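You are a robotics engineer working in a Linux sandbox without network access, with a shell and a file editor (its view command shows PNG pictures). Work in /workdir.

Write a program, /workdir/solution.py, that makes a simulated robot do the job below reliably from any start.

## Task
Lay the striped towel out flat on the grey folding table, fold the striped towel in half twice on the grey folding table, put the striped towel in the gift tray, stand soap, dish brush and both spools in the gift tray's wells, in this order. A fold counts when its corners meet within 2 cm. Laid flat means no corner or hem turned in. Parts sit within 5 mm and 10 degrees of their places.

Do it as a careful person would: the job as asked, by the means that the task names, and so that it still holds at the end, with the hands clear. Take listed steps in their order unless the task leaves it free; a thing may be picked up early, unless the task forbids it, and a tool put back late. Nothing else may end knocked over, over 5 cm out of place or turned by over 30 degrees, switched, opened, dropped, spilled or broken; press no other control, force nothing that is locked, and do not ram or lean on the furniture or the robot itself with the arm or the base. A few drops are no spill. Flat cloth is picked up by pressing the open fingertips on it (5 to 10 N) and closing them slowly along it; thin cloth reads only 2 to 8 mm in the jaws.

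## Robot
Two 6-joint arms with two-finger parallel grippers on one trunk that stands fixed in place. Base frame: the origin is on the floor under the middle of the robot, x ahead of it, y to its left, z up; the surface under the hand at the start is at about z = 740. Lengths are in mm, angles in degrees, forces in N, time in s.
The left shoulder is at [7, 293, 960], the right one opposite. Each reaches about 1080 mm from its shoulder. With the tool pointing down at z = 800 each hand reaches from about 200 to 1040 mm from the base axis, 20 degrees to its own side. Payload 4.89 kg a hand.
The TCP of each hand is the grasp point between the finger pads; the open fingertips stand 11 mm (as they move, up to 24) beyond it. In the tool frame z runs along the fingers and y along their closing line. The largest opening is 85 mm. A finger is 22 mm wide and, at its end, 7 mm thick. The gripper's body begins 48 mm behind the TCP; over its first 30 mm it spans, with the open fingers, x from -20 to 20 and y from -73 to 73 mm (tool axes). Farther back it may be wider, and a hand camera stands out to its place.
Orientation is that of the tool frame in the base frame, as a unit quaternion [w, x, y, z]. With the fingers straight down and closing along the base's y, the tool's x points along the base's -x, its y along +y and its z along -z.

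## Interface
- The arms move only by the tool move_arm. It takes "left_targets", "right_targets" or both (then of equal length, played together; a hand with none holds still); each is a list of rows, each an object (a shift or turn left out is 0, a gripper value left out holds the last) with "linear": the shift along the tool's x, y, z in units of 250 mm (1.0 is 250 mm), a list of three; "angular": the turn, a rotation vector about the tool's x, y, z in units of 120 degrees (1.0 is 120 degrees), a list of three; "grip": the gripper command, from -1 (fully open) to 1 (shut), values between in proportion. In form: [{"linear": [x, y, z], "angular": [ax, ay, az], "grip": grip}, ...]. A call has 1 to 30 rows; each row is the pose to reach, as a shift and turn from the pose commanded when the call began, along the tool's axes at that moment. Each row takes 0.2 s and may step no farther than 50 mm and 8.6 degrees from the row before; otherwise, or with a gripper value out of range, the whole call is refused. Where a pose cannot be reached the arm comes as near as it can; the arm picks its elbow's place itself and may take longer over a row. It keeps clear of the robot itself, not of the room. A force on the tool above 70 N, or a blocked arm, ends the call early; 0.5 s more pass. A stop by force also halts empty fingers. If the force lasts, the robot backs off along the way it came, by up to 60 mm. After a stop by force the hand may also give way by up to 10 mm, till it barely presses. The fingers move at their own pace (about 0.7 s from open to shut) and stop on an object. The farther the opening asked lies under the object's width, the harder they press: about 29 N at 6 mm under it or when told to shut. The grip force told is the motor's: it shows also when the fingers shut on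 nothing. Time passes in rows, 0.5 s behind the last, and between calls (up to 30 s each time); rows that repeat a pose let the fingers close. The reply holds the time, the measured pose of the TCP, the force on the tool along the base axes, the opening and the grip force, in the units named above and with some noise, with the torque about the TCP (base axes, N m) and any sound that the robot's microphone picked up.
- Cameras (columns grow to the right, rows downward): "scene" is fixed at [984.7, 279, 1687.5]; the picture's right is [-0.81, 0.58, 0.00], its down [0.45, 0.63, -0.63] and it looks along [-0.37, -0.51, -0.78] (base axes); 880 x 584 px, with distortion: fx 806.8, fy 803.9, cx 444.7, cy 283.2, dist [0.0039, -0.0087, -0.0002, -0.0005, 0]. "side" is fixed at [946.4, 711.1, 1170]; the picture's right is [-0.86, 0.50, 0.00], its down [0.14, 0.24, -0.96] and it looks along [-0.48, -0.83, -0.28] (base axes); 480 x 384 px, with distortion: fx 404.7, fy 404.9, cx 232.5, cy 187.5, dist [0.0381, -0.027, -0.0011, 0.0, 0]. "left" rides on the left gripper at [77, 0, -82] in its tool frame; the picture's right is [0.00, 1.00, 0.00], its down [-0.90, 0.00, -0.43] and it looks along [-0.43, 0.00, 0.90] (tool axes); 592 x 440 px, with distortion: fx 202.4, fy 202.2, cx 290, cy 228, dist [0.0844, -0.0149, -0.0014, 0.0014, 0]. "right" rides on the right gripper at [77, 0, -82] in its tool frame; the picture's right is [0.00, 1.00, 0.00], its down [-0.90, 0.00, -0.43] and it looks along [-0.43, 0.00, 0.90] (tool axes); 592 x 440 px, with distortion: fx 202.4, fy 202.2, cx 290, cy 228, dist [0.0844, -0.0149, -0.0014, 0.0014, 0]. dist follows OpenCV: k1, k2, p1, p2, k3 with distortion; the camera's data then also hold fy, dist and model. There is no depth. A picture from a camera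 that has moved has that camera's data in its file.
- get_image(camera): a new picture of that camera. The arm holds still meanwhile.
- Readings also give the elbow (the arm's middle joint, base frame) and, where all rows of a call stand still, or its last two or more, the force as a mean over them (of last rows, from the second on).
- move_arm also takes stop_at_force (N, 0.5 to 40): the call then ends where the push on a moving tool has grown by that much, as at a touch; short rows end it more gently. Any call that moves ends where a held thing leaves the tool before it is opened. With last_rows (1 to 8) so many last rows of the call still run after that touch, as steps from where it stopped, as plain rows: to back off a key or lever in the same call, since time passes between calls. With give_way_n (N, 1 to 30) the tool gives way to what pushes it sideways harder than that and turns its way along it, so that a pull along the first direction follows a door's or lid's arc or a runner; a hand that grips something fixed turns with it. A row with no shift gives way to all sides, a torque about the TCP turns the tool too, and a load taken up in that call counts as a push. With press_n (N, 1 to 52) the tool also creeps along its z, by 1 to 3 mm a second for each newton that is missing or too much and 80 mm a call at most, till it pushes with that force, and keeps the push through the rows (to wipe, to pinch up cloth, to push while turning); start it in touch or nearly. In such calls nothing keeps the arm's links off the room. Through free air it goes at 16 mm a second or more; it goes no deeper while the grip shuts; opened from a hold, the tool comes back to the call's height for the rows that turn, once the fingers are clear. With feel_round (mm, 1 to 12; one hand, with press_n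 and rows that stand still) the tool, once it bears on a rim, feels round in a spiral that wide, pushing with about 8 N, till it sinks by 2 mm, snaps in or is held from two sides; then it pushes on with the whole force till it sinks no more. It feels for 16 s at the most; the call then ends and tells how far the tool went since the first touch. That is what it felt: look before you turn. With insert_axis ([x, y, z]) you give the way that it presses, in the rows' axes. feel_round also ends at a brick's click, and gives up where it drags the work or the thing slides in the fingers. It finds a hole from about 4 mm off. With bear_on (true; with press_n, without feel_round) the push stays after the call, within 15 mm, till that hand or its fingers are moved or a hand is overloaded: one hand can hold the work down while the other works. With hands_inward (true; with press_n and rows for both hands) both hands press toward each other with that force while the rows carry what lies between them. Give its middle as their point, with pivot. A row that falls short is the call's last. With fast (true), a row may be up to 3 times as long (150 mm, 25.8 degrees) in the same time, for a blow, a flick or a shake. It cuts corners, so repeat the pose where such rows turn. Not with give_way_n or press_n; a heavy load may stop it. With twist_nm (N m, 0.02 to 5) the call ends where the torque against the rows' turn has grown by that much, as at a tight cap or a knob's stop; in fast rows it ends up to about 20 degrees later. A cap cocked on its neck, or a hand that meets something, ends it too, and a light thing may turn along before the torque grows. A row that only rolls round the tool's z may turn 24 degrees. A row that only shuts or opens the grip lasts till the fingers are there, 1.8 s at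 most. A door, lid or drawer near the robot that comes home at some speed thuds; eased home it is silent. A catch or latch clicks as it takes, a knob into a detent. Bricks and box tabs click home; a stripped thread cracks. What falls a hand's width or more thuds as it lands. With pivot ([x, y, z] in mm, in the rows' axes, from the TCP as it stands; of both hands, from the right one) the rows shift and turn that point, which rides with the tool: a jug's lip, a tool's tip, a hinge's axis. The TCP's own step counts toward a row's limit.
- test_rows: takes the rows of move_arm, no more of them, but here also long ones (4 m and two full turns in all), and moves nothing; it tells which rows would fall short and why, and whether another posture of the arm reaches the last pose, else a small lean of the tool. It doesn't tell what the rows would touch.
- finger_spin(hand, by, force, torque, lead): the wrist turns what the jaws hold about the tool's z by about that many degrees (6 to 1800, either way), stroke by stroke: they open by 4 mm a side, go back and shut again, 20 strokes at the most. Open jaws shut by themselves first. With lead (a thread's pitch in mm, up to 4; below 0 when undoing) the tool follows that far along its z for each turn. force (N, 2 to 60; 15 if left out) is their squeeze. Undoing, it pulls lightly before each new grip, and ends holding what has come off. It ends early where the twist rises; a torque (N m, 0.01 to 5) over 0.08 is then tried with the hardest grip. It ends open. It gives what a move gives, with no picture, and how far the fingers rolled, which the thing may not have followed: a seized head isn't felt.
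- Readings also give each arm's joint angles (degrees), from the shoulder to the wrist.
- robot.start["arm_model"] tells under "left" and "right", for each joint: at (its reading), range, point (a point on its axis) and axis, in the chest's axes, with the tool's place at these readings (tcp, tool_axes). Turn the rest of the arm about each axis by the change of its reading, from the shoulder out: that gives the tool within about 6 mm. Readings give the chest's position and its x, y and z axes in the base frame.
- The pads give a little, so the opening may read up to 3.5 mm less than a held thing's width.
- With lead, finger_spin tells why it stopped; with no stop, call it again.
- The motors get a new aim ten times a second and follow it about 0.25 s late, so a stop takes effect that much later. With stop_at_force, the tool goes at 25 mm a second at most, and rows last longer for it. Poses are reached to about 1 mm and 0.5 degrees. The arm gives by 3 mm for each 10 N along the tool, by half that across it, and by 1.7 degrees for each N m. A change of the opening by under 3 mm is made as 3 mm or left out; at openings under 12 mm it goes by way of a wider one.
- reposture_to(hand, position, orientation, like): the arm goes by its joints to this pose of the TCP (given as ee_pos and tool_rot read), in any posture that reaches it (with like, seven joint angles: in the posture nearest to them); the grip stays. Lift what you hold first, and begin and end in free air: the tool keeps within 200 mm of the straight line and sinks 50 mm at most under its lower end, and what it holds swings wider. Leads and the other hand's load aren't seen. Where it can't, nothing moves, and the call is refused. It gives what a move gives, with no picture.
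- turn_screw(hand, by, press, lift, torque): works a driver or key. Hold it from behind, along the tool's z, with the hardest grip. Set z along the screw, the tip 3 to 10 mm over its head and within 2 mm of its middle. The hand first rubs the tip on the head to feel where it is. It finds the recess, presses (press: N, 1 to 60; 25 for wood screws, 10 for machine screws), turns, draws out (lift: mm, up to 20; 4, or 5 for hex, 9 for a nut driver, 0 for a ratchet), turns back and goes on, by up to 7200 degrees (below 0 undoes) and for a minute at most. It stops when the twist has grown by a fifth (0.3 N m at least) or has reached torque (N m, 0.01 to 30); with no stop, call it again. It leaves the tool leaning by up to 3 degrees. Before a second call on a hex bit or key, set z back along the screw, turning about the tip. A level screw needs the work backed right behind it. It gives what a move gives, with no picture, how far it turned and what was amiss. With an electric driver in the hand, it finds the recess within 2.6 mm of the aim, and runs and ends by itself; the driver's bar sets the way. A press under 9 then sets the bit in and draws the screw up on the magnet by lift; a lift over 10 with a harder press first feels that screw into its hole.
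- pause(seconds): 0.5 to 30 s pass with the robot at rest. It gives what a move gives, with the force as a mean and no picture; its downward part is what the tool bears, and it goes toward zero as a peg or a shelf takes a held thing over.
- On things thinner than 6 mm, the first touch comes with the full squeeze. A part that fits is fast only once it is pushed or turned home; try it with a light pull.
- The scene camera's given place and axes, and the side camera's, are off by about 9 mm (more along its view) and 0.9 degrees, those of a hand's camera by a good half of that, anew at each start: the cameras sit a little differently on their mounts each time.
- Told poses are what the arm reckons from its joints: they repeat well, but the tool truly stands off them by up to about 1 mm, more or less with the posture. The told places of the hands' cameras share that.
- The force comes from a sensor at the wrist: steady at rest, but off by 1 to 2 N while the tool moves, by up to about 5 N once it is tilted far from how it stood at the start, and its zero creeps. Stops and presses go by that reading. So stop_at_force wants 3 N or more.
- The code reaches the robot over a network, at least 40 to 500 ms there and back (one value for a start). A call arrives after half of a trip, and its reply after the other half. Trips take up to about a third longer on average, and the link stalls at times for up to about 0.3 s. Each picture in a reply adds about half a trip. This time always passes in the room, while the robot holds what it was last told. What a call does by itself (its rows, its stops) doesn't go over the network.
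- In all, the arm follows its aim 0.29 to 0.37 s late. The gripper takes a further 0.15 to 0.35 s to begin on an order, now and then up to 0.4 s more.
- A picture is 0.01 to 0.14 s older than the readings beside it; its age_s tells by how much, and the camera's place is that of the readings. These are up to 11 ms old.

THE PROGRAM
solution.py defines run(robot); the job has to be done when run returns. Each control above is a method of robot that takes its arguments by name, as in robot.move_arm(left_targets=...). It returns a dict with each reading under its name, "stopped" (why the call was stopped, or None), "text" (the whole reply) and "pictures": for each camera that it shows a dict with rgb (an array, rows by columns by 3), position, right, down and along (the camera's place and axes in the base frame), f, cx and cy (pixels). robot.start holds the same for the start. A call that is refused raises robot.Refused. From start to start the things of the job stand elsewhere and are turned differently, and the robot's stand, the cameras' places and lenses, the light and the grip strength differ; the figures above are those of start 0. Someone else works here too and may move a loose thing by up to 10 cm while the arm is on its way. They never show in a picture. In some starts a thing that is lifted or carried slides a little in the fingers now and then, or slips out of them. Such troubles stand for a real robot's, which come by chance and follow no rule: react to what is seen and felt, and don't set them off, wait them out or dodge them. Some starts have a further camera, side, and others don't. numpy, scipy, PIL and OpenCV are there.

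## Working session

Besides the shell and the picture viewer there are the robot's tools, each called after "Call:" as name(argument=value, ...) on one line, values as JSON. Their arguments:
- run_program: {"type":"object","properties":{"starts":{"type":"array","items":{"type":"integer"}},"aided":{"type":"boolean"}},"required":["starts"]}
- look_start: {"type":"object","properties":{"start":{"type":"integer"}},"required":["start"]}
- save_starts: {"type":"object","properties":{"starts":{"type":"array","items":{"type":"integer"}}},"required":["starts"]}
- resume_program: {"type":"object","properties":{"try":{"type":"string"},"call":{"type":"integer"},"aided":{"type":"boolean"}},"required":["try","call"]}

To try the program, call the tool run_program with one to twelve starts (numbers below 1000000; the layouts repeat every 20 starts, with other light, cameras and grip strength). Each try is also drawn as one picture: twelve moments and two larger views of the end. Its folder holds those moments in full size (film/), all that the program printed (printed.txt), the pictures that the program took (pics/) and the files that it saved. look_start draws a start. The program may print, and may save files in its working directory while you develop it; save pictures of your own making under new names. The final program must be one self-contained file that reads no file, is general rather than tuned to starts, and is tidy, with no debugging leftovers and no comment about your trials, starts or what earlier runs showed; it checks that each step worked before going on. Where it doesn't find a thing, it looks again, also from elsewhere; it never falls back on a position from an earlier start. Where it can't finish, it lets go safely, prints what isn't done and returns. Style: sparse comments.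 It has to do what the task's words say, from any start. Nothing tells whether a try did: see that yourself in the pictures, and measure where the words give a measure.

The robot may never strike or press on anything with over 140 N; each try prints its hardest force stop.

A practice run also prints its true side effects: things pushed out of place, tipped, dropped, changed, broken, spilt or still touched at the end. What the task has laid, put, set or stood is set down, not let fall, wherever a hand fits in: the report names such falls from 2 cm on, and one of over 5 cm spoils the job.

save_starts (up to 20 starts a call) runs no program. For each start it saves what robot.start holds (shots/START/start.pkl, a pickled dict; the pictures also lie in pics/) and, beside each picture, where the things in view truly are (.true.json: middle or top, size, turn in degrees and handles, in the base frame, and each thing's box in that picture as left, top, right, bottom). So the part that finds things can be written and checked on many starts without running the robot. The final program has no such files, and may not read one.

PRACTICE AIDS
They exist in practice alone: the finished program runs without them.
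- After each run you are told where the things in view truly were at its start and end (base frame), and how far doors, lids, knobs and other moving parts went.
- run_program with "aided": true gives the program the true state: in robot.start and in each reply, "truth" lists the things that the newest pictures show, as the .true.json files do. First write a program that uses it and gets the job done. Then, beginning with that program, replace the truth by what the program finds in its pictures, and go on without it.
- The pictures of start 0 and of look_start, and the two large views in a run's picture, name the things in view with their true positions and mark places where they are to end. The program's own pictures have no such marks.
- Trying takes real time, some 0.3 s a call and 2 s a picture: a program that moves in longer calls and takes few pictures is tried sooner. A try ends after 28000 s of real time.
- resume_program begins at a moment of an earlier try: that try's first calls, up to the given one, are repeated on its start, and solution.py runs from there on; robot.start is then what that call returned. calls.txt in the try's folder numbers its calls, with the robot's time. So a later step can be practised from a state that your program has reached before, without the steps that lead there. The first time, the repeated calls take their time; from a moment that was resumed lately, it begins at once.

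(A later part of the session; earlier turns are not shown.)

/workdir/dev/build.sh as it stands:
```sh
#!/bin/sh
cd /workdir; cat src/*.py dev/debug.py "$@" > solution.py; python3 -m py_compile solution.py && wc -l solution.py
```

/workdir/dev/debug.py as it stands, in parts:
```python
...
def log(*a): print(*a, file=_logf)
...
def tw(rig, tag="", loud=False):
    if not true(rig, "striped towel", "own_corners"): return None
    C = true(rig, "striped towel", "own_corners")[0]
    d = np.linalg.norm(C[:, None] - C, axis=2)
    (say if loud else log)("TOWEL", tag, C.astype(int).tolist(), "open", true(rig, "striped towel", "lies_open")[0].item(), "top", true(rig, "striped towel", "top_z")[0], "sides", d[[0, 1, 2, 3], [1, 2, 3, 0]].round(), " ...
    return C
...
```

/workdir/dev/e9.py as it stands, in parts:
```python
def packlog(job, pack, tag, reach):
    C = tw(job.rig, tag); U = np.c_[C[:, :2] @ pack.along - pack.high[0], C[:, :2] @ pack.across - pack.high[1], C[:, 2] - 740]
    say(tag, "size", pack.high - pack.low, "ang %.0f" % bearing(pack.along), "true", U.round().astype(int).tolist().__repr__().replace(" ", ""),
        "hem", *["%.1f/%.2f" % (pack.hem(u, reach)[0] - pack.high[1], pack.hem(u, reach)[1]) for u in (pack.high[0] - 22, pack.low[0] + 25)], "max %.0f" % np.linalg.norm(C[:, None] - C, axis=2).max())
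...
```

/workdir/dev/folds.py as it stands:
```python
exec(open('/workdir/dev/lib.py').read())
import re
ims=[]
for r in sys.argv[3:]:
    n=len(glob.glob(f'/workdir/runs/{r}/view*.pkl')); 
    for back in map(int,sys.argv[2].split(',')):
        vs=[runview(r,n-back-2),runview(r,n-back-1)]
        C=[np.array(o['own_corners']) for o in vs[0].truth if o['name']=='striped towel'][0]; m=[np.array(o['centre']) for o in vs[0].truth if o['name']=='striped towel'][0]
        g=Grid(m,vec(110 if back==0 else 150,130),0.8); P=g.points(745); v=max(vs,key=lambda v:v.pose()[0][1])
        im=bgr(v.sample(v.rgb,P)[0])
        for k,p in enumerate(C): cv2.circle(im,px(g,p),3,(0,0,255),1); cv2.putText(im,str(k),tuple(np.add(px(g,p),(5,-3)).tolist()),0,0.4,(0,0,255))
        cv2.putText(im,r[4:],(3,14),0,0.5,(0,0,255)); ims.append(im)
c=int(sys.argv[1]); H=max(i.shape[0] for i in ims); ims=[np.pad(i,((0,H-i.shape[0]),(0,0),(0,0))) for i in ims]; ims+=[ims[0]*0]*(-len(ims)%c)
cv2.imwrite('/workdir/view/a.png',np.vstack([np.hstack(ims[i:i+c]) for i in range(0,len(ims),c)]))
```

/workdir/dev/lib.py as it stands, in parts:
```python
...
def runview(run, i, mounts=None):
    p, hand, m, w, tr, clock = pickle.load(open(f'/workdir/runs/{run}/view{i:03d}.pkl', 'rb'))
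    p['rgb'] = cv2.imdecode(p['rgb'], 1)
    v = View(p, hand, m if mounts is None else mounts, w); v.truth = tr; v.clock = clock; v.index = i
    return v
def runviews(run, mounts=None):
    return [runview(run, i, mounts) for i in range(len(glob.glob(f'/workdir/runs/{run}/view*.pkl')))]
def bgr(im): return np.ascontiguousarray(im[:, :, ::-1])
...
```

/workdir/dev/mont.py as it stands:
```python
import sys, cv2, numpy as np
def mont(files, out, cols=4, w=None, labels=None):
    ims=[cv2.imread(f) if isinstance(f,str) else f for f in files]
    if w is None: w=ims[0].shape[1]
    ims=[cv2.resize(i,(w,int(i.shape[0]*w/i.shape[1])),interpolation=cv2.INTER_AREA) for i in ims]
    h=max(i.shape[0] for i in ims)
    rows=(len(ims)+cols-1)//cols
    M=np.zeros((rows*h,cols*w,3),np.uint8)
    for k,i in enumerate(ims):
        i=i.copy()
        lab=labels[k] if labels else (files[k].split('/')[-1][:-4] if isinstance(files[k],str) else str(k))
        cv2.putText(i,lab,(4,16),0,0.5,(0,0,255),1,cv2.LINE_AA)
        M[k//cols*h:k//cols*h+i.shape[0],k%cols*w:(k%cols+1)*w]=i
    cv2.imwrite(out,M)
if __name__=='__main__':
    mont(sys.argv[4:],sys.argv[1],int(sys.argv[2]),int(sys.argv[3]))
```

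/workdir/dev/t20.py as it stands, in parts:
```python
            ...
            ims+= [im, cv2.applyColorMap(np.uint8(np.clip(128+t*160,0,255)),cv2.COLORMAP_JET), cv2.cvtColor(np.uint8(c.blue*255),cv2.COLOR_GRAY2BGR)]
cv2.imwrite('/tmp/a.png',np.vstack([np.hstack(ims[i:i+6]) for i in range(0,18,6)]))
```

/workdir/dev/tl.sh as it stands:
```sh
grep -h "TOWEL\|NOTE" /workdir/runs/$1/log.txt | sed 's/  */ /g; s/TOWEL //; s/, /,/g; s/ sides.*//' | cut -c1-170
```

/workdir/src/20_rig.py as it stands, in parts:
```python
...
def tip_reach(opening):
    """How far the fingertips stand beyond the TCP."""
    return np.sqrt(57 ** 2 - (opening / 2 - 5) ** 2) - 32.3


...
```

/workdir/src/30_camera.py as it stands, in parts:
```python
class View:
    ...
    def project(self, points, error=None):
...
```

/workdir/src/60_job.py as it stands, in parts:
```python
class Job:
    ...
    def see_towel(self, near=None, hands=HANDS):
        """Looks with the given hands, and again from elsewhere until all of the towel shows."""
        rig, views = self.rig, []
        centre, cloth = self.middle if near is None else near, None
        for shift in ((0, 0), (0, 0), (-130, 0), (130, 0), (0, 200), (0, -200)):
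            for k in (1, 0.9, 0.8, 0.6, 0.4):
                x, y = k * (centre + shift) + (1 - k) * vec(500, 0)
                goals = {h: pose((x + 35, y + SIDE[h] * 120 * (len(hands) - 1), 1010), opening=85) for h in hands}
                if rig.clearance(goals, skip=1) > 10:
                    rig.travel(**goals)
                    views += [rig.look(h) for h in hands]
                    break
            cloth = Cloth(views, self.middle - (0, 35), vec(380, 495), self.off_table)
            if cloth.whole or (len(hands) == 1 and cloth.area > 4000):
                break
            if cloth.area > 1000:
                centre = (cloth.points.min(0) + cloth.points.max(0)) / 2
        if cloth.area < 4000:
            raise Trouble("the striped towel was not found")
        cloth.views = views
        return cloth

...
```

```bash
cd /workdir; python3 - <<'EOF'
s=open('dev/e9.py').read()
a=s.index('def packlog'); b=s.index('def run')
open('dev/debug.py','a').write(s[a:b])
EOF
python3 -m pyflakes --version 2>&1 | head -1; for s in 49 56 52; do echo == $s; sh dev/tl.sh 043_start$s | sed 's/ open [0-9.]* top.*//' | cut -c1-130; done
```

```text
python3.13: No module named pyflakes
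== 49
31s flatten 0 0.25 [[502,84,741],[603,45,741],[506,-117,747],[662,24,741]]
43s corner pinch 5 0.0 [[502,83,741],[603,45,741],[506,-117,747],[664,25,743]]
53s corner pinch 3 0.0 [[502,82,741],[603,45,741],[506,-117,747],[666,23,742]]
63s corner pinch 3 0.0 [[502,82,741],[603,45,741],[506,-117,747],[666,23,742]]
72s corner pinch 6 0.0 [[503,82,741],[603,45,741],[506,-117,747],[666,26,743]]
87s corner pinch 9 2.4 [[503,79,741],[602,45,741],[523,-92,763],[669,22,743]]
99s trailing [[545,315,741],[522,58,743],[580,267,741],[545,451,820]]
115s span 402 [[547,225,844],[594,-52,1004],[600,79,837],[609,370,994]]
137s flatten 1 0.67 [[581,244,741],[448,-61,742],[657,97,742],[469,364,741]]
147s pair [656. 98.1] [471.5 378.7] side -1 under 0 [[581,244,741],[453,-59,742],[637,125,745],[484,334,741]]
153s span 243 [[610,302,906],[573,-28,797],[600,-1,993],[587,255,997]]
176s flatten 2 0.75 [[652,255,741],[457,-16,742],[722,-48,741],[706,287,744]]
188s pair [723. -46.7] [723.5 307.5] side -1 under 0 [[653,255,741],[464,-19,742],[727,-14,741],[701,255,741]]
192s span 260 [[583,284,826],[589,-33,795],[600,-10,992],[599,264,988]]
215s flatten 3 0.95 [[504,293,741],[462,-32,742],[727,-43,741],[710,300,743]]
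221s smooth [30. -0. -2. 2. 26. 0.] whole [0,1,3] [[504,293,741],[462,-32,742],[727,-43,741],[710,300,743]]
221s flap 2 [ 5.9 -34.7] [[504,293,741],[462,-32,742],[727,-43,741],[710,300,743]]
240s smooth [-9. -7. -1. 0. 7. 9.] whole [0,3] [[513,296,741],[456,-12,742],[718,-40,741],[702,302,742]]
240s flap 1 [-17.1 -34.8] [[513,296,741],[456,-12,742],[718,-40,741],[702,302,742]]
259s smooth [ 11. 9. -2. 0. -10. -11.] whole [0,3] [[527,304,741],[474,-18,742],[739,-7,741],[706,317,742]]
259s flap 1 [-27.3 -38.9] [[527,304,741],[474,-18,742],[739,-7,741],[706,317,742]]
279s smooth [ 9. 7. -3. 0. -8. -9.] whole [0,3] [[537,309,741],[478,-12,742],[743,-4,741],[712,309,742]]
279s flap 2 [ 9.9 -44.1] [[537,309,741],[478,-12,742],[743,-4,741],[712,309,742]]
299s smooth [ 1. 0. -2. 0. -1. -1.] whole [0,3] [[532,314,741],[470,1,742],[734,-9,741],[709,313,742]]
318s pair [470.4 -0.3] [485.6 329.2] side 0 under 1 [[527,314,741],[471,32,743],[727,-16,741],[709,315,742]]
325s flatten 4 0.90 [[525,313,741],[470,13,742],[729,-15,741],[709,315,742]]
331s smooth [-8. -6. 1. -0. 7. 8.] whole [0,3] [[525,313,741],[470,13,742],[729,-15,741],[709,315,742]]
331s flap 1 [-29.4 -41.5] [[525,313,741],[470,13,742],[729,-15,741],[709,315,742]]
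351s smooth [-2. -2. -3. -0. 0. 2.] whole [0,3] [[543,319,741],[472,8,742],[736,-7,741],[713,313,744]]
351s flap 2 [ 34.2 -38.2] [[543,319,741],[472,8,742],[736,-7,741],[713,313,744]]
372s smooth [-8. -7. -2. -0. 6. 8.] whole [0,3] [[531,321,741],[466,19,742],[728,-9,741],[699,325,744]]
372s flap 1 [-30.7 -39.7] [[531,321,741],[466,19,742],[728,-9,741],[699,325,744]]
393s smooth [ 2. 1. -3. -0. -3. -2.] whole [0,3] [[548,331,741],[478,21,742],[743,13,741],[716,333,742]]
393s flap 2 [ 11.7 -52.1] [[548,331,741],[478,21,742],[743,13,741],[716,333,742]]
412s smooth [ 0. -0. -0. -0. 0. 0.] whole [0] [[535,354,741],[453,69,742],[712,13,741],[698,340,742]]
412s flap 3 [ 6.4 42.7] [[535,354,741],[453,69,742],[712,13,741],[698,340,742]]
432s smooth [-11. -10. -2. -0. 9. 11.] whole [0,3] [[531,355,741],[446,33,742],[709,0,741],[698,340,742]]
450s pair [709.5 -0.2] [737.7 345.4] side -1 under 1 [[528,356,741],[453,27,742],[715,31,741],[697,312,741]]
455s span 257 [[578,296,795],[563,-43,797],[601,-9,992],[574,232,1004]]
468s flatten 5 0.81 [[646,344,742],[651,-48,741],[467,-37,744],[453,232,742]]
477s pair [647.4 343.4] [653. -47.3] side -1 under 0 [[649,312,741],[647,-13,750],[483,-43,743],[454,233,743]]
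481s span 286 [[598,274,991],[583,-33,998],[580,-69,806],[560,266,815]]
504s flatten 6 1.00 [[727,334,741],[702,-57,741],[466,-64,742],[495,288,758]]
511s smooth [-2. 0. -0. -0. -4. -2.] whole [1,3] [[727,334,741],[702,-57,741],[466,-64,742],[495,288,758]]
511s flap 0 [-23.1 11.4] [[727,334,741],[702,-57,741],[466,-64,742],[495,288,758]]
528s smooth [19. 11. 16. -0. 14. -0.] whole [0,1,3] [[741,314,742],[737,-61,741],[490,-70,742],[505,282,758]]
528s flap 2 [ 12.5 -13.1] [[741,314,742],[737,-61,741],[490,-70,742],[505,282,758]]
545s smooth [11. 4. 8. 5. 12. -0.] whole [0,1,3] [[729,322,741],[737,-61,741],[482,-66,742],[488,310,755]]
545s flap 2 [ 4.1 -4.7] [[729,322,741],[737,-61,741],[482,-66,742],[488,310,755]]
562s smooth [10. 4. 8. 6. 12. -0.] whole [0,1,3] [[729,322,741],[737,-61,741],[482,-66,742],[488,309,755]]
577s pair [729. 321.] [737.5 -58.9] side -1 under 1 [[729,289,741],[732,-24,750],[487,-67,741],[494,311,755]]
581s span 286 [[601,284,996],[586,-27,996],[547,-76,807],[555,269,822]]
597s flatten 7 0.81 [[460,303,742],[460,-29,755],[633,-83,741],[623,281,743]]
607s pair [634.2 -81.8] [651.2 283.7] side -1 under 0 [[469,306,742],[468,-32,755],[640,-50,741],[625,260,742]]
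611s span 257 [[546,333,800],[560,-38,810],[601,-17,995],[570,249,995]]
634s flatten 8 1.00 [[460,341,742],[474,-51,741],[734,-45,741],[698,310,749]]
641s smooth [30. -0. -2. -1. 24. 0.] whole [0,1,2] [[460,341,742],[474,-51,741],[734,-45,741],[698,310,749]]
641s flap 3 [4.2 4.1] [[460,341,742],[474,-51,741],[734,-45,741],[698,310,749]]
657s smooth [ 2. 8. 5. -0. 2. 8.] whole [0,2,3] [[453,329,742],[466,-55,741],[724,-47,741],[693,305,749]]
657s flap 1 [ -9.3 -26.2] [[453,329,742],[466,-55,741],[724,-47,741],[693,305,749]]
676s smooth [25. 23. 0. -0. 0. 3.] whole [0,2,3] [[471,341,741],[480,-48,741],[742,-17,741],[700,323,747]]
676s flap 1 [-18.2 -25.6] [[471,341,741],[480,-48,741],[742,-17,741],[700,323,747]]
695s smooth [22. 23. -1. 3. 0. 4.] whole [0,2,3] [[478,345,741],[483,-44,741],[746,-16,741],[707,316,748]]
712s pair [482. -42.5] [477.5 343.3] side 1 under 1 [[476,310,742],[479,-12,741],[737,-27,741],[693,326,748]]
717s span 286 [[580,292,1008],[580,-21,991],[605,-69,797],[610,279,811]]
732s flatten 9 0.83 [[711,294,763],[706,-21,746],[533,-78,745],[545,289,744]]
742s pair [534.7 -78.1] [529. 291.1] side 1 under 0 [[716,308,759],[702,-22,746],[531,-45,747],[545,258,742]]
746s span 271 [[598,318,799],[623,-58,803],[575,-25,997],[593,264,999]]
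== 56
40s flatten 0 0.24 [[328,194,742],[419,141,741],[303,-19,763],[408,165,758]]
57s corner pinch 9 2.5 [[324,195,741],[417,142,741],[319,-38,741],[428,158,747]]
69s trailing [[539,59,766],[490,365,743],[492,447,832],[493,154,741]]
84s span 372 [[566,-55,1044],[566,235,853],[531,353,1007],[532,62,837]]
109s flatten 1 0.50 [[435,-98,755],[586,208,741],[412,363,741],[561,31,743]]
120s pair [562.9 32. ] [412.1 364.1] side -1 under 0 [[439,-94,754],[586,208,741],[398,333,748],[546,61,743]]
124s span 271 [[514,-18,807],[581,84,906],[548,272,994],[564,-10,993]]
145s flatten 2 0.43 [[504,-12,782],[602,135,741],[674,324,741],[697,-60,742]]
157s corner pinch 5 0.0 [[504,-12,783],[602,135,741],[674,324,741],[697,-61,742]]
167s corner pinch 3 0.0 [[504,-13,783],[602,135,741],[674,324,741],[697,-56,741]]
177s corner pinch 3 0.0 [[504,-13,783],[602,135,741],[674,324,741],[697,-57,741]]
187s corner pinch 6 0.0 [[504,-12,783],[602,135,741],[674,324,741],[697,-56,742]]
202s corner pinch 9 2.8 [[496,-17,785],[605,126,741],[681,313,741],[699,-43,741]]
215s trailing [[422,304,764],[490,148,747],[501,116,741],[537,430,836]]
230s span 299 [[541,253,816],[567,-5,1003],[573,-10,1018],[575,293,1021]]
253s flatten 3 0.48 [[589,287,747],[436,-20,742],[447,-46,748],[451,286,766]]
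264s pair [446.6 307. ] [449.2 -43.7] side -1 under 0 [[586,299,745],[431,-3,747],[440,-14,741],[454,251,743]]
271s span 351 [[597,209,913],[559,-55,1030],[575,55,867],[573,306,1020]]
292s flatten 4 0.33 [[646,211,741],[702,-33,753],[771,28,741],[696,335,745]]
303s pair [771.7 29.1] [696.1 356.4] side -1 under 0 [[647,207,742],[711,-15,753],[765,63,751],[701,305,746]]
308s span 258 [[494,215,939],[523,-33,939],[571,-15,996],[574,259,1022]]
329s flatten 5 0.35 [[593,250,742],[577,-52,755],[699,-54,741],[691,280,759]]
342s corner pinch 5 4.7 [[594,253,747],[580,-42,757],[702,-42,741],[693,270,754]]
358s corner pinch 3 4.7 [[598,250,747],[581,-40,757],[703,-41,741],[691,271,756]]
373s corner pinch 3 4.3 [[600,249,747],[582,-38,757],[704,-39,741],[693,271,758]]
387s corner pinch 6 6.8 [[602,246,747],[582,-38,756],[704,-39,741],[694,273,758]]
403s corner pinch 9 6.8 [[603,251,749],[584,-34,756],[706,-35,741],[694,274,769]]
417s trailing [[519,421,741],[462,124,741],[558,163,745],[536,441,870]]
433s span 258 [[565,308,895],[542,4,809],[580,18,1009],[576,288,1045]]
456s flatten 6 0.67 [[572,336,741],[599,-4,745],[444,-18,742],[444,307,779]]
466s pair [604.5 -2.5] [573.8 354.8] side -1 under 0 [[576,301,740],[600,30,744],[448,-16,742],[445,314,781]]
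470s span 257 [[566,279,971],[563,-9,995],[525,-62,809],[538,279,799]]
494s flatten 7 0.93 [[694,269,741],[688,-68,745],[431,-63,741],[438,310,742]]
501s smooth [29. 19. 1. 6. 29. 24.] whole [0,1,2,3] [[694,269,741],[688,-68,745],[431,-63,741],[438,310,742]]
517s smooth [29. 17. 1. 2. 28. 23.] whole [0,1,2,3] [[696,263,741],[688,-74,743],[429,-64,741],[440,309,742]]
532s smooth [28. 16. 1. 1. 27. 23.] whole [0,1,2,3] [[698,259,741],[687,-78,743],[428,-66,741],[442,308,742]]
546s smooth [30. 20. -1. 3. 24. 23.] whole [0,1,2,3] [[698,264,741],[689,-72,742],[429,-66,742],[442,308,742]]
561s smooth [28. 19. 3. 2. 26. 23.] whole [0,1,2,3] [[698,262,741],[688,-75,742],[431,-65,741],[442,308,743]]
577s smooth [27. 17. 2. 1. 26. 23.] whole [0,1,2,3] [[698,260,741],[687,-78,743],[430,-65,741],[443,308,743]]
593s smooth [28. 15. 0. 1. 27. 23.] whole [0,1,2,3] [[700,253,741],[686,-84,743],[427,-67,741],[447,306,743]]
610s smooth [29. 19. -1. 2. 25. 23.] whole [0,1,2,3] [[701,258,741],[688,-78,742],[428,-67,742],[447,306,743]]
626s smooth [28. 17. 1. 1. 26. 24.] whole [0,1,2,3] [[702,255,741],[688,-82,742],[429,-66,741],[447,306,743]]
642s smooth [27. 15. -1. 1. 27. 23.] whole [0,1,2,3] [[706,243,741],[685,-95,742],[426,-71,741],[454,302,742]]
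658s smooth [28. 14. -0. 1. 27. 22.] whole [0,1,2,3] [[709,235,741],[683,-103,743],[424,-75,741],[459,298,742]]
673s smooth [-7. 14. -0. 37. 20. 22.] whole [0,2,3] [[715,221,741],[680,-116,742],[422,-81,741],[466,291,742]]
673s flap 1 [ -7.1 -25.4] [[715,221,741],[680,-116,742],[422,-81,741],[466,291,742]]
704s pair [436.7 -74.6] [490.7 286.1] side 1 under 1 [[716,227,741],[691,-87,742],[440,-41,741],[487,254,743]]
708s span 274 [[584,269,802],[576,-39,798],[550,-24,995],[557,258,992]]
724s flatten 8 0.81 [[519,349,749],[496,-45,747],[683,-39,743],[682,273,744]]
735s pair [494.4 -43.1] [517.5 349.9] side 1 under 0 [[512,318,743],[496,-12,746],[676,-44,743],[679,274,744]]
739s span 286 [[551,289,1001],[551,-31,996],[570,-74,808],[575,298,807]]
== 52
45s flatten 0 0.24 [[408,29,741],[539,2,741],[439,-143,742],[522,18,744]]
59s corner pinch 5 4.0 [[406,29,741],[531,1,741],[446,-137,744],[535,9,740]]
75s corner pinch 3 3.2 [[406,28,741],[541,-1,741],[447,-136,745],[532,15,740]]
90s corner pinch 3 4.8 [[405,28,741],[541,-1,741],[448,-136,746],[534,16,740]]
105s corner pinch 6 6.1 [[404,27,741],[539,0,741],[449,-134,746],[531,17,740]]
117s corner pinch 9 6.1 [[406,26,741],[540,-2,741],[463,-130,741],[538,15,740]]
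130s trailing [[489,317,741],[511,143,741],[519,311,741],[492,417,834]]
146s span 326 [[558,191,831],[589,-66,1003],[592,77,870],[567,245,1015]]
169s flatten 1 0.60 [[588,193,741],[460,-98,741],[629,94,748],[435,232,745]]
179s pair [588. 192.] [457.6 -95.4] side -1 under 0 [[586,183,741],[438,-73,741],[623,105,746],[438,231,745]]
184s span 253 [[634,58,741],[574,-58,994],[602,164,940],[597,254,780]]
210s flatten 2 0.87 [[402,-37,742],[743,-78,742],[671,168,741],[434,222,744]]
223s pair [742.7 183.9] [433.9 220.4] side -1 under 0 [[401,-32,742],[748,-65,742],[657,171,741],[465,221,741]]
229s span 213 [[600,238,801],[561,-90,760],[646,-11,954],[591,183,992]]
256s flatten 3 0.85 [[457,213,742],[463,-109,745],[714,-24,741],[711,222,742]]
269s pair [457.1 212.9] [ 482. -139.6] side 1 under 0 [[458,179,747],[466,-83,741],[714,-25,741],[711,222,742]]
274s span 242 [[574,209,995],[576,-76,986],[603,-80,795],[600,236,805]]
294s flatten 4 0.91 [[445,268,744],[451,-95,741],[695,-62,741],[704,247,742]]
306s pair [699. -94.1] [703.3 247.4] side -1 under 0 [[454,271,744],[458,-100,741],[695,-37,740],[707,214,744]]
310s span 242 [[569,259,803],[550,-84,788],[612,-88,975],[591,201,992]]
336s flatten 5 0.89 [[453,250,744],[490,-121,741],[721,-39,741],[709,246,742]]
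344s smooth [64. 46. -7. 5. 8. 0.] whole [0,1,2] [[453,250,744],[490,-121,741],[721,-39,741],[709,246,742]]
344s flap 3 [19.3 27.8] [[453,250,744],[490,-121,741],[721,-39,741],[709,246,742]]
365s smooth [56. 53. -4. -1. -0. 8.] whole [0,1,2] [[442,228,744],[495,-125,741],[711,-53,741],[703,239,742]]
365s flap 3 [28.5 39. ] [[442,228,744],[495,-125,741],[711,-53,741],[703,239,742]]
387s smooth [ 0. 4. -8. -0. 18. 32.] whole [1,2,3] [[442,229,744],[444,-136,741],[686,-55,741],[703,237,742]]
387s flap 0 [-19.9 55.2] [[442,229,744],[444,-136,741],[686,-55,741],[703,237,742]]
409s smooth [ 35. 2. -16. 2. 38. 23.] whole [1,2,3] [[466,235,744],[456,-138,741],[689,-60,741],[723,203,742]]
409s flap 0 [-29.9 47.3] [[466,235,744],[456,-138,741],[689,-60,741],[723,203,742]]
432s smooth [38. 2. -4. 2. 42. 16.] whole [1,2,3] [[472,232,744],[473,-148,741],[687,-60,741],[729,197,742]]
450s pair [472. 231.9] [ 472. -142.6] side 1 under 1 [[469,198,748],[474,-112,741],[687,-60,741],[725,205,742]]
455s span 285 [[574,227,992],[576,-86,998],[592,-54,800],[600,249,801]]
472s flatten 6 0.73 [[708,250,749],[708,-87,756],[525,-53,750],[526,254,741]]
483s pair [524.9 255. ] [526.1 -93.4] side 1 under 0 [[687,253,749],[692,-88,757],[522,-36,754],[530,222,741]]
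487s span 242 [[646,241,809],[667,-57,813],[576,-47,1032],[585,208,998]]
508s flatten 7 0.88 [[702,262,741],[709,-47,760],[456,-62,748],[458,251,741]]
518s pair [704.2 261.5] [721.1 -84.4] side -1 under 0 [[706,222,748],[713,-27,754],[461,-60,749],[470,253,741]]
523s span 243 [[597,219,1008],[587,-47,1033],[539,-32,807],[541,243,801]]
547s flatten 8 0.88 [[727,262,752],[724,-63,741],[467,-27,747],[479,273,741]]
564s corner pinch 5 0.0 [[727,262,752],[724,-63,741],[467,-27,747],[479,269,745]]
574s corner pinch 3 0.0 [[727,262,752],[724,-63,741],[467,-27,747],[479,274,741]]
585s corner pinch 3 0.0 [[727,262,752],[724,-63,741],[467,-27,747],[479,274,741]]
595s corner pinch 6 0.0 [[728,263,751],[723,-61,741],[465,-25,747],[486,272,746]]
611s corner pinch 9 2.5 [[730,271,745],[714,-57,741],[457,-12,747],[478,259,741]]
625s trailing [[462,337,750],[601,62,769],[424,237,746],[505,450,834]]
643s span 411 [[620,169,854],[573,-119,1010],[531,22,852],[570,320,1008]]
666s flatten 9 0.63 [[662,163,744],[439,-139,747],[568,0,755],[464,333,741]]
676s pair [662. 161.8] [ 440.5 -138.9] side -1 under 0 [[640,138,741],[463,-104,754],[568,0,755],[466,330,742]]
682s span 285 [[595,219,991],[581,-90,1007],[555,-107,823],[556,262,798]]
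708s flatten 10 1.00 [[724,273,742],[716,-119,748],[466,-112,741],[460,276,741]]
716s smooth [ 2. 1. 10. -1. 9. 4.] whole [0,1,2,3] [[724,273,742],[716,-119,748],[466,-112,741],[460,276,741]]
736s smooth [ 4. -1. -4. -1. 6. 5.] whole [0,1,2,3] [[724,273,742],[722,-117,748],[459,-113,741],[460,276,741]]
753s smooth [ 1. 2. -5. -1. -6. -1.] whole [0,1,2,3] [[726,278,742],[721,-114,748],[457,-117,741],[463,277,741]]
763s edges [ 3. -0. 1. 1. -0. 1. 3. 1. 4.] [-7. -5. -3. -4.] [[726,278,742],[721,-114,748],[457,-117,741],[463,277,741]]
FLAT [[726,278,742],[721,-114,748],[457,-117,741],[463,277,741]]
780s pinched [[727,262,742],[722,-98,748],[457,-101,741],[464,263,742]]
789s laid [[718,180,741],[710,139,741],[450,153,741],[456,183,741]]
```

```bash
cd /workdir; cat > dev/fl.py <<'EOF'
import sys,re,glob,numpy as np
# compact flatten history: true hem lengths and widths at each look
for run in sys.argv[1:]:
  for d in sorted(glob.glob('/workdir/runs/%s*'%run)):
    out=[]
    for l in open(d+'/log.txt'):
        m=re.match(r'TOWEL (\d+)s (\w+) (.*?) ?(\[\[.*\]\]) open ([\d.]+)',l)
        if not m: continue
        t,tag,rest,C,op=m.groups(); C=np.array(eval(C)); L=lambda i,j:int(np.linalg.norm(C[i]-C[j]))
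        if tag=='flatten': out.append('\n  %ss A%s(%d,%d|%d,%d)'%(t,rest.split()[1],L(0,1),L(2,3),L(1,2),L(3,0)))
        elif tag=='span': out.append('span'+rest)
        elif tag=='pair': out.append('pair'+('U' if rest.endswith('1') and 'under 1' in rest else '')+('0' if 'side 0' in rest else ''))
        elif tag=='trailing': out.append('hang')
        elif tag=='smooth': out.append('s%d(%d,%d)'%(rest.split('whole')[1].count(',')+1,L(0,1),L(2,3)))
        elif tag=='edges': out.append('edges')
    print(d.split('/')[-1],' '.join(out))
EOF
python3 dev/fl.py 043_start4[23457] 043_start5[0348]; grep -n "force\b\|70 N\|above" runs/043_start52/log.txt | grep -v stop_at | head -5 | cut -c1-250
```

```text
043_start42 
  34s A0.23(124,174|133,181) hang span349 
  120s A0.57(379,343|184,155) pair span286 
  161s A0.79(394,372|263,143) pair span286 
  197s A0.99(393,373|249,259) s3(393,373) s4(386,375) s4(386,393) s4(386,393) s4(395,393) edges
043_start43 
  27s A0.26(119,197|197,119) hang 
  74s A0.23(62,119|70,32) hang span444 
  132s A0.49(276,309|246,106) pair span257 
  166s A0.40(167,379|238,207) hang span396 
  224s A0.53(364,354|223,182) pair span286 
  259s A0.99(392,377|261,243) s3(392,377) s4(392,381) s4(390,384) s4(391,384) s4(391,383) s4(391,384) s4(392,384) s4(391,384) s4(391,384) s4(391,385) s4(392,384) s4(392,384) pair span288 
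  463s A0.97(379,385|260,252) s4(379,385) s4(388,386) s4(387,384) s4(390,386) edges
043_start44 
  40s A0.27(110,215|172,158) hang span342 
  112s A0.45(382,369|37,104) hang span385 
  235s A0.52(275,368|175,194) pair span271 
  276s A1.00(396,393|261,249) s4(396,393) s4(396,393) edges
043_start45 
  34s A0.19(128,175|164,64) hang span351 
  106s A0.43(309,217|137,156) hang span338 
  169s A0.58(316,317|141,41) pair span447 
  213s A0.52(302,353|255,211) pair span284 
  250s A0.51(212,386|227,258) hang span296 
  320s A0.33(197,340|217,105) hang span316 
  392s A0.37(268,297|110,102) hang span328 
  461s A0.67(374,362|62,173) pair span286 
  502s A0.98(387,383|257,251) s4(387,383) s4(392,391) edges
043_start47 
  36s A0.26(118,158|132,121) hang span357 
  92s A0.53(351,252|258,208) pair 
  114s A0.21(166,116|35,95) hang span339 
  218s A0.51(293,323|194,226) pair span200 
  251s A0.62(284,306|265,114) pair span286 
  285s A0.89(258,396|266,240) s3(258,396) s3(291,392) s1(358,392) s2(345,392) s4(378,367) s4(386,390) s4(392,393) s4(392,392) edges
043_start50 
  33s A0.24(119,151|138,91) hang span342 
  98s A0.56(245,374|160,239) pair span287 
  134s A0.97(375,393|257,265) s4(375,393) s4(394,388) s4(393,391) edges
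043_start53 
  33s A0.19(135,158|151,108) hang span358 
  96s A0.58(338,318|129,251) pair span292 
  134s A0.95(386,386|235,259) s3(386,386) s4(389,378) s4(397,391) edges
043_start54 
  33s A0.25(117,206|198,138) hang span292 
  96s A0.40(236,349|132,104) pair span287 
  132s A0.83(347,387|155,264) pair span243 
  167s A0.89(326,332|234,265) pair span240 
  201s A0.88(331,336|218,265) s3(331,336) s1(274,338) s3(298,301) pairU span230 
  282s A0.69(244,349|209,188) hang span382 
  347s A0.47(306,339|156,178) pair span286 
  384s A0.42(226,365|244,143) hang span401 
  446s A0.40(338,332|164,152) pair span258 
  482s A0.87(302,359|226,257) s2(302,359) s2(303,350) pairU span229 
  547s A0.73(255,384|239,166) pair span288 
  582s A0.96(367,387|242,259) s3(367,387) s4(355,384) s4(394,385) s4(394,395) s4(393,395) edges
043_start58 
  29s A0.24(122,157|154,151) hang span378 
  88s A0.49(361,269|156,195) pair span285 
  123s A1.01(384,390|247,262) s3(384,390) s2(372,389) s3(372,391) s4(358,392) s4(383,389) s4(384,389) s4(384,389) s4(384,388) s4(384,388) s4(384,388) s4(384,388) s4(385,388) edges
222:  [402.4|8.2s] {'pace': 8, 'hold': 1, 'press_n': 4} stopped in row 15 (right hand): the force on the tool passed its limit at 70 N (the readings are from after the stop); the commanded pose is now the measured one r p[ 703.7 -128.3  765.6] y-0 l[
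```

```bash
cd /workdir; sed -n 214,224p runs/043_start52/log.txt | cut -c1-330; echo; sh dev/tl.sh 043_start47 | tail -4;  sh dev/tl.sh 043_start58 | tail -4; sh dev/tl.sh 043_start43 | sed -n 17,21p; cat > dev/tt.py <<'EOF'
exec(open('/workdir/dev/lib.py').read())
last=None
for v in runviews(sys.argv[1]):
    t=[(o['centre'],o['yaw']) for o in v.truth if o['name']=='gift tray' and 'centre' in o]
    if t and str(t)!=last: print(v.index,round(v.clock),t); last=str(t)
EOF
python3 dev/tt.py 043_start45; cat dev/notes.py
```

```text
  look left 48 w85
  look right 49 w85
TOWEL 387s smooth [ 0.  4. -8. -0. 18. 32.] whole [1, 2, 3] [[442, 229, 744], [444, -136, 741], [686, -55, 741], [703, 237, 742]] open 0.86 top 761.0 sides [365. 255. 292. 261.] diag [374. 454.]
TOWEL 387s flap 0 [-19.9  55.2] [[442, 229, 744], [444, -136, 741], [686, -55, 741], [703, 237, 742]] open 0.86 top 761.0 sides [365. 255. 292. 261.] diag [374. 454.]
  [393.5|2.3s] {} None l p[599.9  60.1 802. ] y0 l[0. 0.] f[ 0.2 -0.1  0.3] w0.0 r p[667.6 -35.5 801.6] y0 l[0. 0.] f[ 0.4 -0.2 -0.3] w0.0
  [394.6|0.8s] {'pace': 30} None l p[599.2  58.4 772. ] y0 l[0. 0.] f[0.1 0.9 0.3] w0.0 r p[668.  -36.8 771.4] y0 l[0. 0.] f[0.1 0.3 0.1] w0.0
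  [396.8|2.7s] {'hold': 5, 'press_n': 16, 'bear_on': True} None l p[600.6  58.1 765.4] y0 l[-0. -0.] f[-1.1 -0.6 15.3] w0.0
  [398.6|2.8s] {'hold': 3, 'press_n': 4} None r p[667.5 -35.4 765.3] y0 l[ 0. -0.] f[-0.6 -0.2  2.4] w0.0
  [402.4|8.2s] {'pace': 8, 'hold': 1, 'press_n': 4} stopped in row 15 (right hand): the force on the tool passed its limit at 70 N (the readings are from after the stop); the commanded pose is now the measured one r p[ 703.7 -128.3  765.6] y-0 l[ 0. -0.] f[ 0.3 -0.1  0.1] w0.0
  [403.8|2.1s] {'pace': 25} None l p[600.2  58.  810. ] y0 l[-0. -0.] f[ 0.4 -0.5 -0.4] w0.0 r p[ 703.7 -128.3  811.1] y-0 l[ 0. -0.] f[ 0.4  0.4 -0.4] w0.0
  [405.7|0.9s] {} None l p[494.8 227.5 823.4] y0 l[0. 0.] f[ 0.7 -0.6 -0.2] w85.1 r p[ 495.1 -132.6  822.7] y0 l[0. 0.] f[ 0.3  0.2 -0.9] w85.1

418s edges [-2. -3. -2. -2. -3. -1. 0. 2. 2.] [ -5. -9. -11. -10.] [[686,-135,747],[706,257,741],[439,271,743],[425,-121,741]] open 0.97 top 747.0
FLAT [[686,-135,747],[706,257,741],[439,271,743],[425,-121,741]] open 0.97 top 747.0
433s pinched [[689,-120,747],[706,241,741],[439,257,742],[426,-105,741]] open 0.9 top 758.0
443s laid [[685,137,741],[693,172,748],[427,184,744],[431,181,742]] open 0.49 top 767.0
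282s edges [-2. -5. -3. -2. 1. 2. 1. 1. 1.] [-10. -10. -11. -9.] [[774,228,742],[769,-157,741],[518,-165,741],[510,223,741]] open 0.98 top 748.0
FLAT [[774,228,742],[769,-157,741],[518,-165,741],[510,223,741]] open 0.98 top 748.0
297s pinched [[779,211,741],[774,-145,741],[517,-152,741],[513,210,741]] open 0.91 top 762.0
306s laid [[723,184,752],[717,170,749],[459,182,741],[459,185,742]] open 0.5 top 766.0
237s span 286 [[643,-45,1007],[643,257,993],[640,312,800],[602,-49,824]] open 0.18 top 1034.0
259s flatten 5 0.99 [[770,-69,741],[769,323,741],[508,323,746],[527,-54,749]] open 0.96 top 750.0
265s smooth [-1. 1. 9. 3. 0. -6.] whole [0,1,2] [[770,-69,741],[769,323,741],[508,323,746],[527,-54,749]] open 0.96 top 750.0
265s flap 3 [ 8.5 11.2] [[770,-69,741],[769,323,741],[508,323,746],[527,-54,749]] open 0.96 top 750.0
282s smooth [-1. -0. 11. 2. 12. 6.] whole [0,1,2,3] [[770,-69,741],[769,323,741],[508,323,746],[522,-58,750]] open 0.96 top 750.0
0 2 [([592.0, -262.0, 752.0], -90.0)]
17 209 [([598.0, -280.0, 752.0], -95.0)]
import sys,glob; sys.path.insert(0,'/workdir/dev')
from mont import mont
fs=[]; cols=int(sys.argv[1]); w=int(sys.argv[2])
for r in sys.argv[3:]:
    sel=slice(None)
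    if ':' in r: r,a,b=r.split(':'); sel=slice(int(a or 0),int(b) if b else None)
    fs+=sorted(glob.glob(f'/workdir/runs/{r}/note*.png'))[sel]
mont(fs,'/workdir/view/a.png',cols,w,[f.split('/')[-2][9:]+':'+f[-7:-4] for f in fs])
```

```bash
cd /workdir; cat > dev/lv.py <<'EOF'
exec(open('/workdir/dev/lib.py').read())
# usage: cols scale run:i,j,k ...   (negative = from the end)
cols,sc=int(sys.argv[1]),float(sys.argv[2]); ims=[]
for a in sys.argv[3:]:
    run,idx=a.split(':'); n=len(glob.glob(f'/workdir/runs/{run}/view*.pkl'))
    for i in idx.split(','):
        v=runview(run,int(i)%n); im=bgr(v.rgb)
        for o in v.truth or []:
            if o['name']=='striped towel':
                for k,p in enumerate(v.project(np.array(o['own_corners']))):
                    if np.abs(p).max()<2000: cv2.circle(im,tuple(np.int32(p).tolist()),2,(0,0,255),-1)
        im=cv2.resize(im[20:300,130:460],None,fx=sc,fy=sc,interpolation=cv2.INTER_CUBIC); cv2.putText(im,'%s:%d'%(run[9:],v.index),(4,16),0,0.5,(0,255,255),1); ims.append(im)
while len(ims)%cols: ims.append(0*ims[0])
cv2.imwrite('/tmp/a.png',np.vstack([np.hstack(ims[i:i+cols]) for i in range(0,len(ims),cols)]))
EOF
python3 dev/lv.py 5 1.15 043_start47:-7,-6,-5,-4,-1 043_start52:-7,-6,-5,-4,-1 043_start58:-7,-6,-5,-4,-1
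```

```text
(no output)
```

View /tmp/a.png

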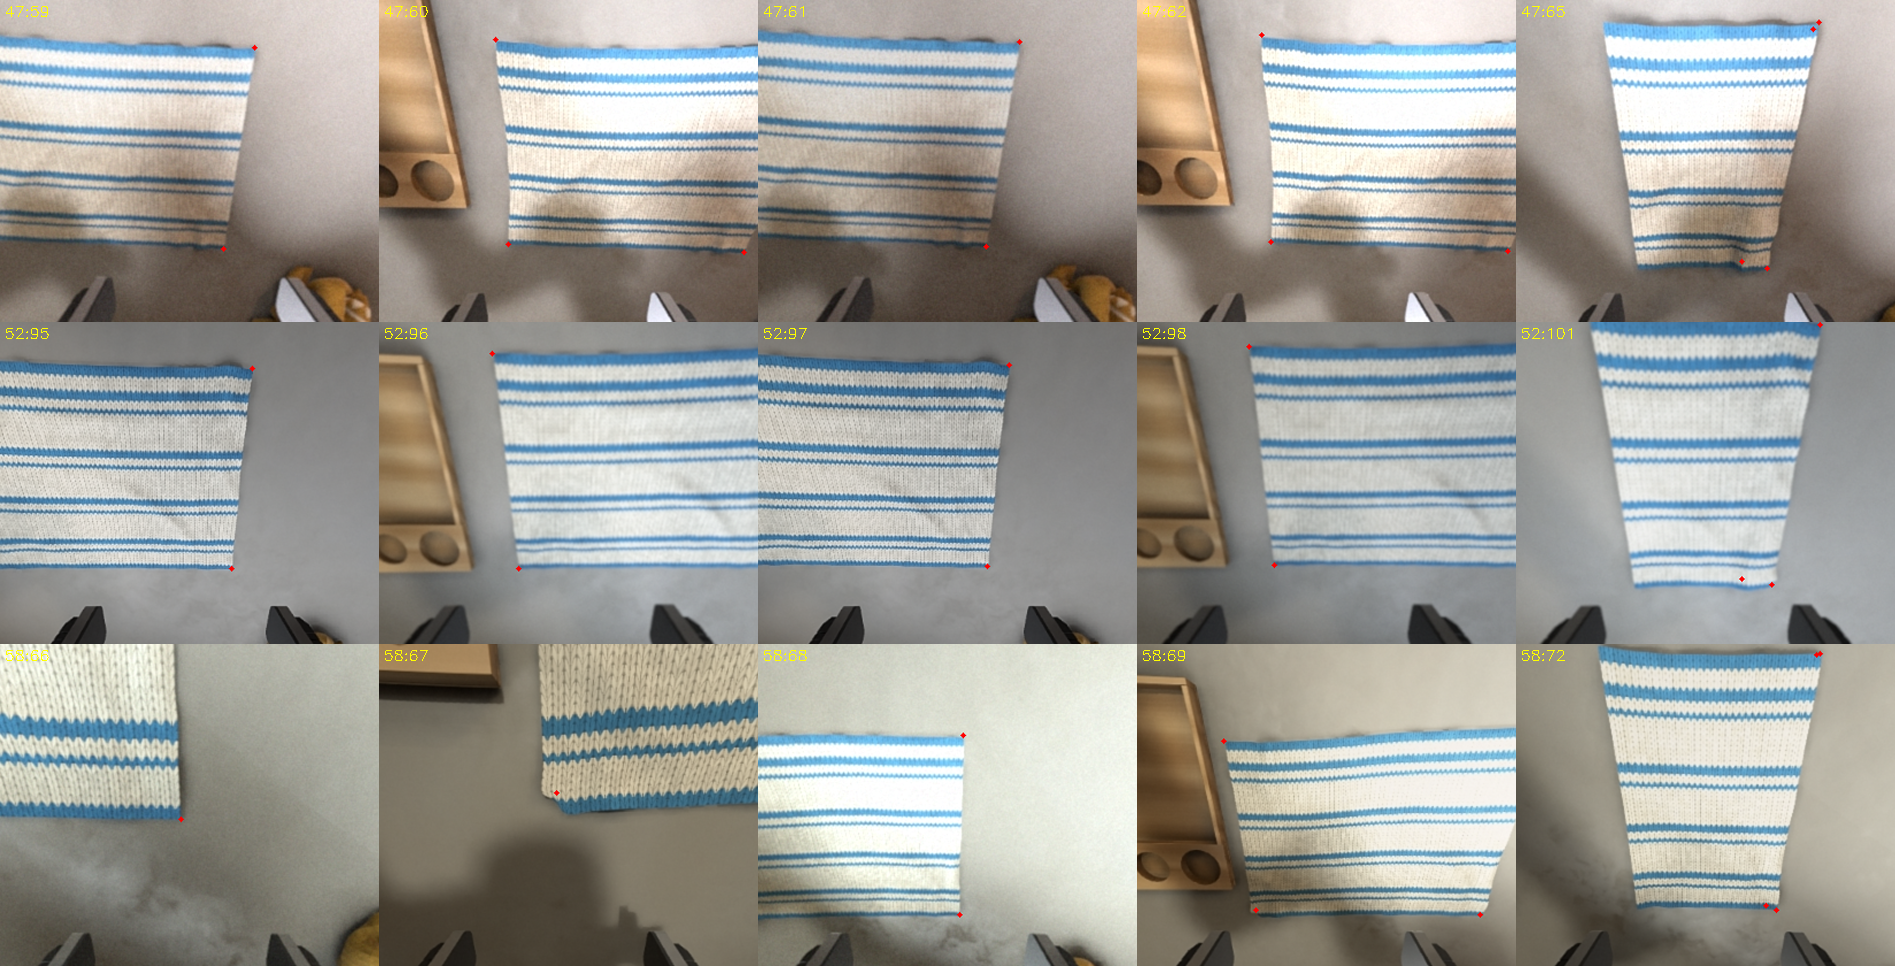

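```bash
cd /workdir; cat > dev/pz.py <<'EOF'
exec(open('/workdir/dev/lib.py').read())
import re
for d in sorted(glob.glob('/workdir/runs/031_start*')):
    L=open(d+'/log.txt').read().split('FLAT')
    if len(L)<2: continue
    out=[]
    for l in L[1].split('\n')+(L[2].split('\n') if len(L)>2 else []):
        if "'hold'" in l and 'press_n' in l:
            for m in re.finditer(r'([lr]) p\[(.*?)\] y(\S+) l\[.*?\] f\[(.*?)\] w([\d.]+)',l):
                p=np.array(m.group(2).split(),float); f=np.array(m.group(4).split(),float); w=float(m.group(5))
                out.append('%s%.1f(%.0fN,w%.0f)'%(m.group(1),p[2]-tip_reach(w)-740,f[2],w))
            out.append('|')
    print(d[-8:],' '.join(out))
EOF
python3 dev/pz.py; grep -h "'hold': 3, 'press_n': 5" runs/043_start5[68]/log.txt | sed 's/.*None//; s/l\[[^]]*\]//g' | head -14
```

```text
1_start0 l1.1(12N,w38) r0.8(14N,w39) | l2.2(13N,w66) r1.4(12N,w66) | l3.3(7N,w74) r1.9(7N,w74) |
1_start1 l1.4(10N,w38) r1.9(10N,w38) | l2.5(13N,w68) r2.4(12N,w68) | l3.2(7N,w74) r3.0(7N,w74) | l8.9(5N,w9) r11.1(4N,w9) |
_start11 l1.3(10N,w39) r1.4(11N,w38) | l2.5(12N,w67) r2.0(12N,w67) | l3.6(6N,w74) r2.8(7N,w74) | l9.0(4N,w6) r11.2(1N,w6) |
_start12 l1.2(8N,w38) r1.0(11N,w38) | l2.4(12N,w68) r1.7(12N,w68) | l3.4(6N,w74) r2.1(6N,w74) |
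1_start3 l1.9(9N,w39) r1.1(11N,w39) | l2.8(11N,w68) r1.5(13N,w68) | l3.4(8N,w75) r2.2(7N,w75) |
1_start6 l1.1(10N,w38) r1.0(11N,w39) | l2.0(13N,w68) r1.3(11N,w68) | l2.9(5N,w74) r1.9(6N,w74) | l9.4(4N,w8) r10.1(5N,w9) |
1_start8 l0.9(12N,w39) r1.1(11N,w39) | l2.0(12N,w68) r1.7(11N,w68) | l3.3(7N,w74) r1.8(7N,w74) | l8.6(5N,w8) r9.0(3N,w9) |
 l p[685.  285.4 766.6] y0  f[0.1 1.  0.8] w0.0 r p[685.5 -57.7 765.1] y0  f[-0.6 -0.4  2.6] w0.0
 l p[690.9 280.  766.2] y0  f[-0.3  0.3  5. ] w0.0 r p[684.6 -63.7 765.1] y-0  f[-0.2 -0.1  3.3] w0.0
 l p[694.5 276.7 766.2] y0  f[-0.4  0.5  2.9] w0.0 r p[682.7 -67.6 765.3] y0  f[-1.  -0.2  4.5] w0.0
 l p[693.6 281.2 766.2] y0  f[1.  0.5 3.3] w0.0 r p[686.4 -61.7 765.1] y-0  f[-0.8 -0.6  3.9] w0.0
 l p[693.5 281.  766.5] y0  f[-0.3  0.   2.2] w0.0 r p[684.1 -62.8 765.2] y-0  f[-0.2 -0.5  3. ] w0.0
 l p[695.4 279.3 766. ] y0  f[-0.7  0.6  4.2] w0.0 r p[683.1 -66.8 765.2] y0  f[-0.5 -0.5  4. ] w0.0
 l p[698.1 271.8 766.1] y0  f[-0.4  0.6  5.1] w0.0 r p[683.  -73.4 765.2] y0  f[-0.5 -0.6  3.8] w0.0
 l p[697.5 275.7 766.1] y0  f[ 0.5 -0.6  2.7] w0.0 r p[684.3 -67.6 765. ] y0  f[-0.5 -0.4  4.3] w0.0
 l p[699.4 273.4 766.6] y-0  f[-0.2  0.5  1.3] w0.0 r p[684.1 -71.4 765. ] y0  f[-0.4 -0.5  3.5] w0.0
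 l p[705.  261.5 766.3] y-0  f[0.  0.1 3.5] w0.0 r p[682.1 -83.2 765.3] y0  f[-0.6 -0.3  2.7] w0.0
 l p[709.9 252.3 766.8] y0  f[ 0.2 -0.2  1.6] w0.0 r p[679.8 -91.4 765. ] y0  f[-0.3 -0.8  3.4] w0.0
 l p[753.9 216.8 764.5] y-0  f[ 0.1 -0.1  3. ] w0.0 r p[ 768.4 -121.5  765.3] y-0  f[-0.8 -0.3  4.1] w0.0
 l p[754.4 226.8 764.7] y0  f[-0.5 -0.5  2.3] w0.0 r p[ 769.5 -136.4  765.4] y-0  f[-1.  -0.1  4.3] w0.0
 l p[755.3 227.  766.4] y0  f[0.2 0.  0.2] w0.0 r p[ 770.7 -136.8  765.5] y0  f[-0.9 -0.5  3.2] w0.0
```

```bash
cd /workdir; cat > dev/f1.py <<'EOF'
import sys,re,glob,numpy as np
for run in sys.argv[1:]:
  for d in sorted(glob.glob('/workdir/runs/%s*'%run)):
    T=open(d+'/log.txt').read()
    if 'TOWEL FLAT' not in T: continue
    g=lambda tag:np.array(eval(re.search(r'TOWEL (?:\d+s )?%s (\[\[.*?\]\])'%tag,T[T.index('TOWEL FLAT'):]).group(1)))
    F,L=g('FLAT'),g('laid'); lo=np.argsort(F[:,1])
    try: H=g('hanging'); h=[(int(H[i,1]-H[:,1].mean()),int(H[i,2]-H[:,2].min())) for i in lo]
    except Exception: h=''
    print(d.split('/')[-1],'flat z (-y,-y,+y,+y)',F[lo,2]-741,'laid y',L[lo,1]-L[:,1].max(),'hang',h)
EOF
python3 dev/f1.py 031 043; grep -n "def \|#" dev/folds.py dev/e4.py dev/e5.py dev/e6.py | head -30
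```

```text
031_start0 flat z (-y,-y,+y,+y) [3 0 0 2] laid y [-6  0 -3  0] hang [(-12, 0), (-1, 0), (-1, 1), (14, 2)]
031_start1 flat z (-y,-y,+y,+y) [4 0 0 1] laid y [-5 -3  0 -1] hang [(-14, 0), (8, 1), (-7, 0), (13, 0)]
031_start11 flat z (-y,-y,+y,+y) [ 0  0 12  0] laid y [-3 -1 -5  0] hang [(-14, 3), (-2, 1), (13, 8), (2, 0)]
031_start12 flat z (-y,-y,+y,+y) [0 1 0 3] laid y [-4 -4 -1  0] hang [(1, 3), (-8, 0), (2, 3), (3, 0)]
031_start3 flat z (-y,-y,+y,+y) [2 0 2 1] laid y [-3 -5 -5  0] hang [(3, 0), (-6, 0), (8, 2), (-4, 0)]
031_start6 flat z (-y,-y,+y,+y) [0 0 2 0] laid y [-2 -2  0 -1] hang [(-1, 1), (-15, 0), (8, 2), (7, 2)]
031_start8 flat z (-y,-y,+y,+y) [4 1 0 9] laid y [ 0 -7  0 -4] hang [(-13, 1), (-6, 2), (3, 0), (16, 3)]
043_start42 flat z (-y,-y,+y,+y) [0 2 0 4] laid y [-2  0 -2 -2] hang 
043_start43 flat z (-y,-y,+y,+y) [8 0 7 0] laid y [-4 -7 -7  0] hang 
043_start44 flat z (-y,-y,+y,+y) [0 2 8 3] laid y [-2 -5 -1  0] hang 
043_start45 flat z (-y,-y,+y,+y) [0 8 0 8] laid y [-7 -7  0 -2] hang 
043_start47 flat z (-y,-y,+y,+y) [6 0 0 2] laid y [-47  -3 -12   0] hang 
043_start50 flat z (-y,-y,+y,+y) [0 1 2 3] laid y [-3 -7 -1  0] hang 
043_start52 flat z (-y,-y,+y,+y) [0 7 0 1] laid y [-30 -44   0  -3] hang 
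043_start53 flat z (-y,-y,+y,+y) [ 0  4  2 13] laid y [-2 -3  0 -4] hang 
043_start54 flat z (-y,-y,+y,+y) [0 1 0 1] laid y [ 0 -4 -2  0] hang 
043_start58 flat z (-y,-y,+y,+y) [0 0 0 1] laid y [ -3 -15   0  -1] hang 
dev/e4.py:1:def run(robot):
dev/e4.py:15:        def snap():
dev/e5.py:1:def quad(rig, tag):
dev/e5.py:4:def two_folds(job, C, w1=52, w2=66, f2=10):
dev/e5.py:15:def transfer(job, C, w=38, inset=14, k=5, f=10):
dev/e5.py:33:def moved_all(leg, by): return {h: moved(p, by) for h, p in leg.items()}
dev/e5.py:34:def run(robot):
dev/e6.py:1:def run(robot):
dev/e6.py:21:        def at(h, ahead, w, up=0):
```

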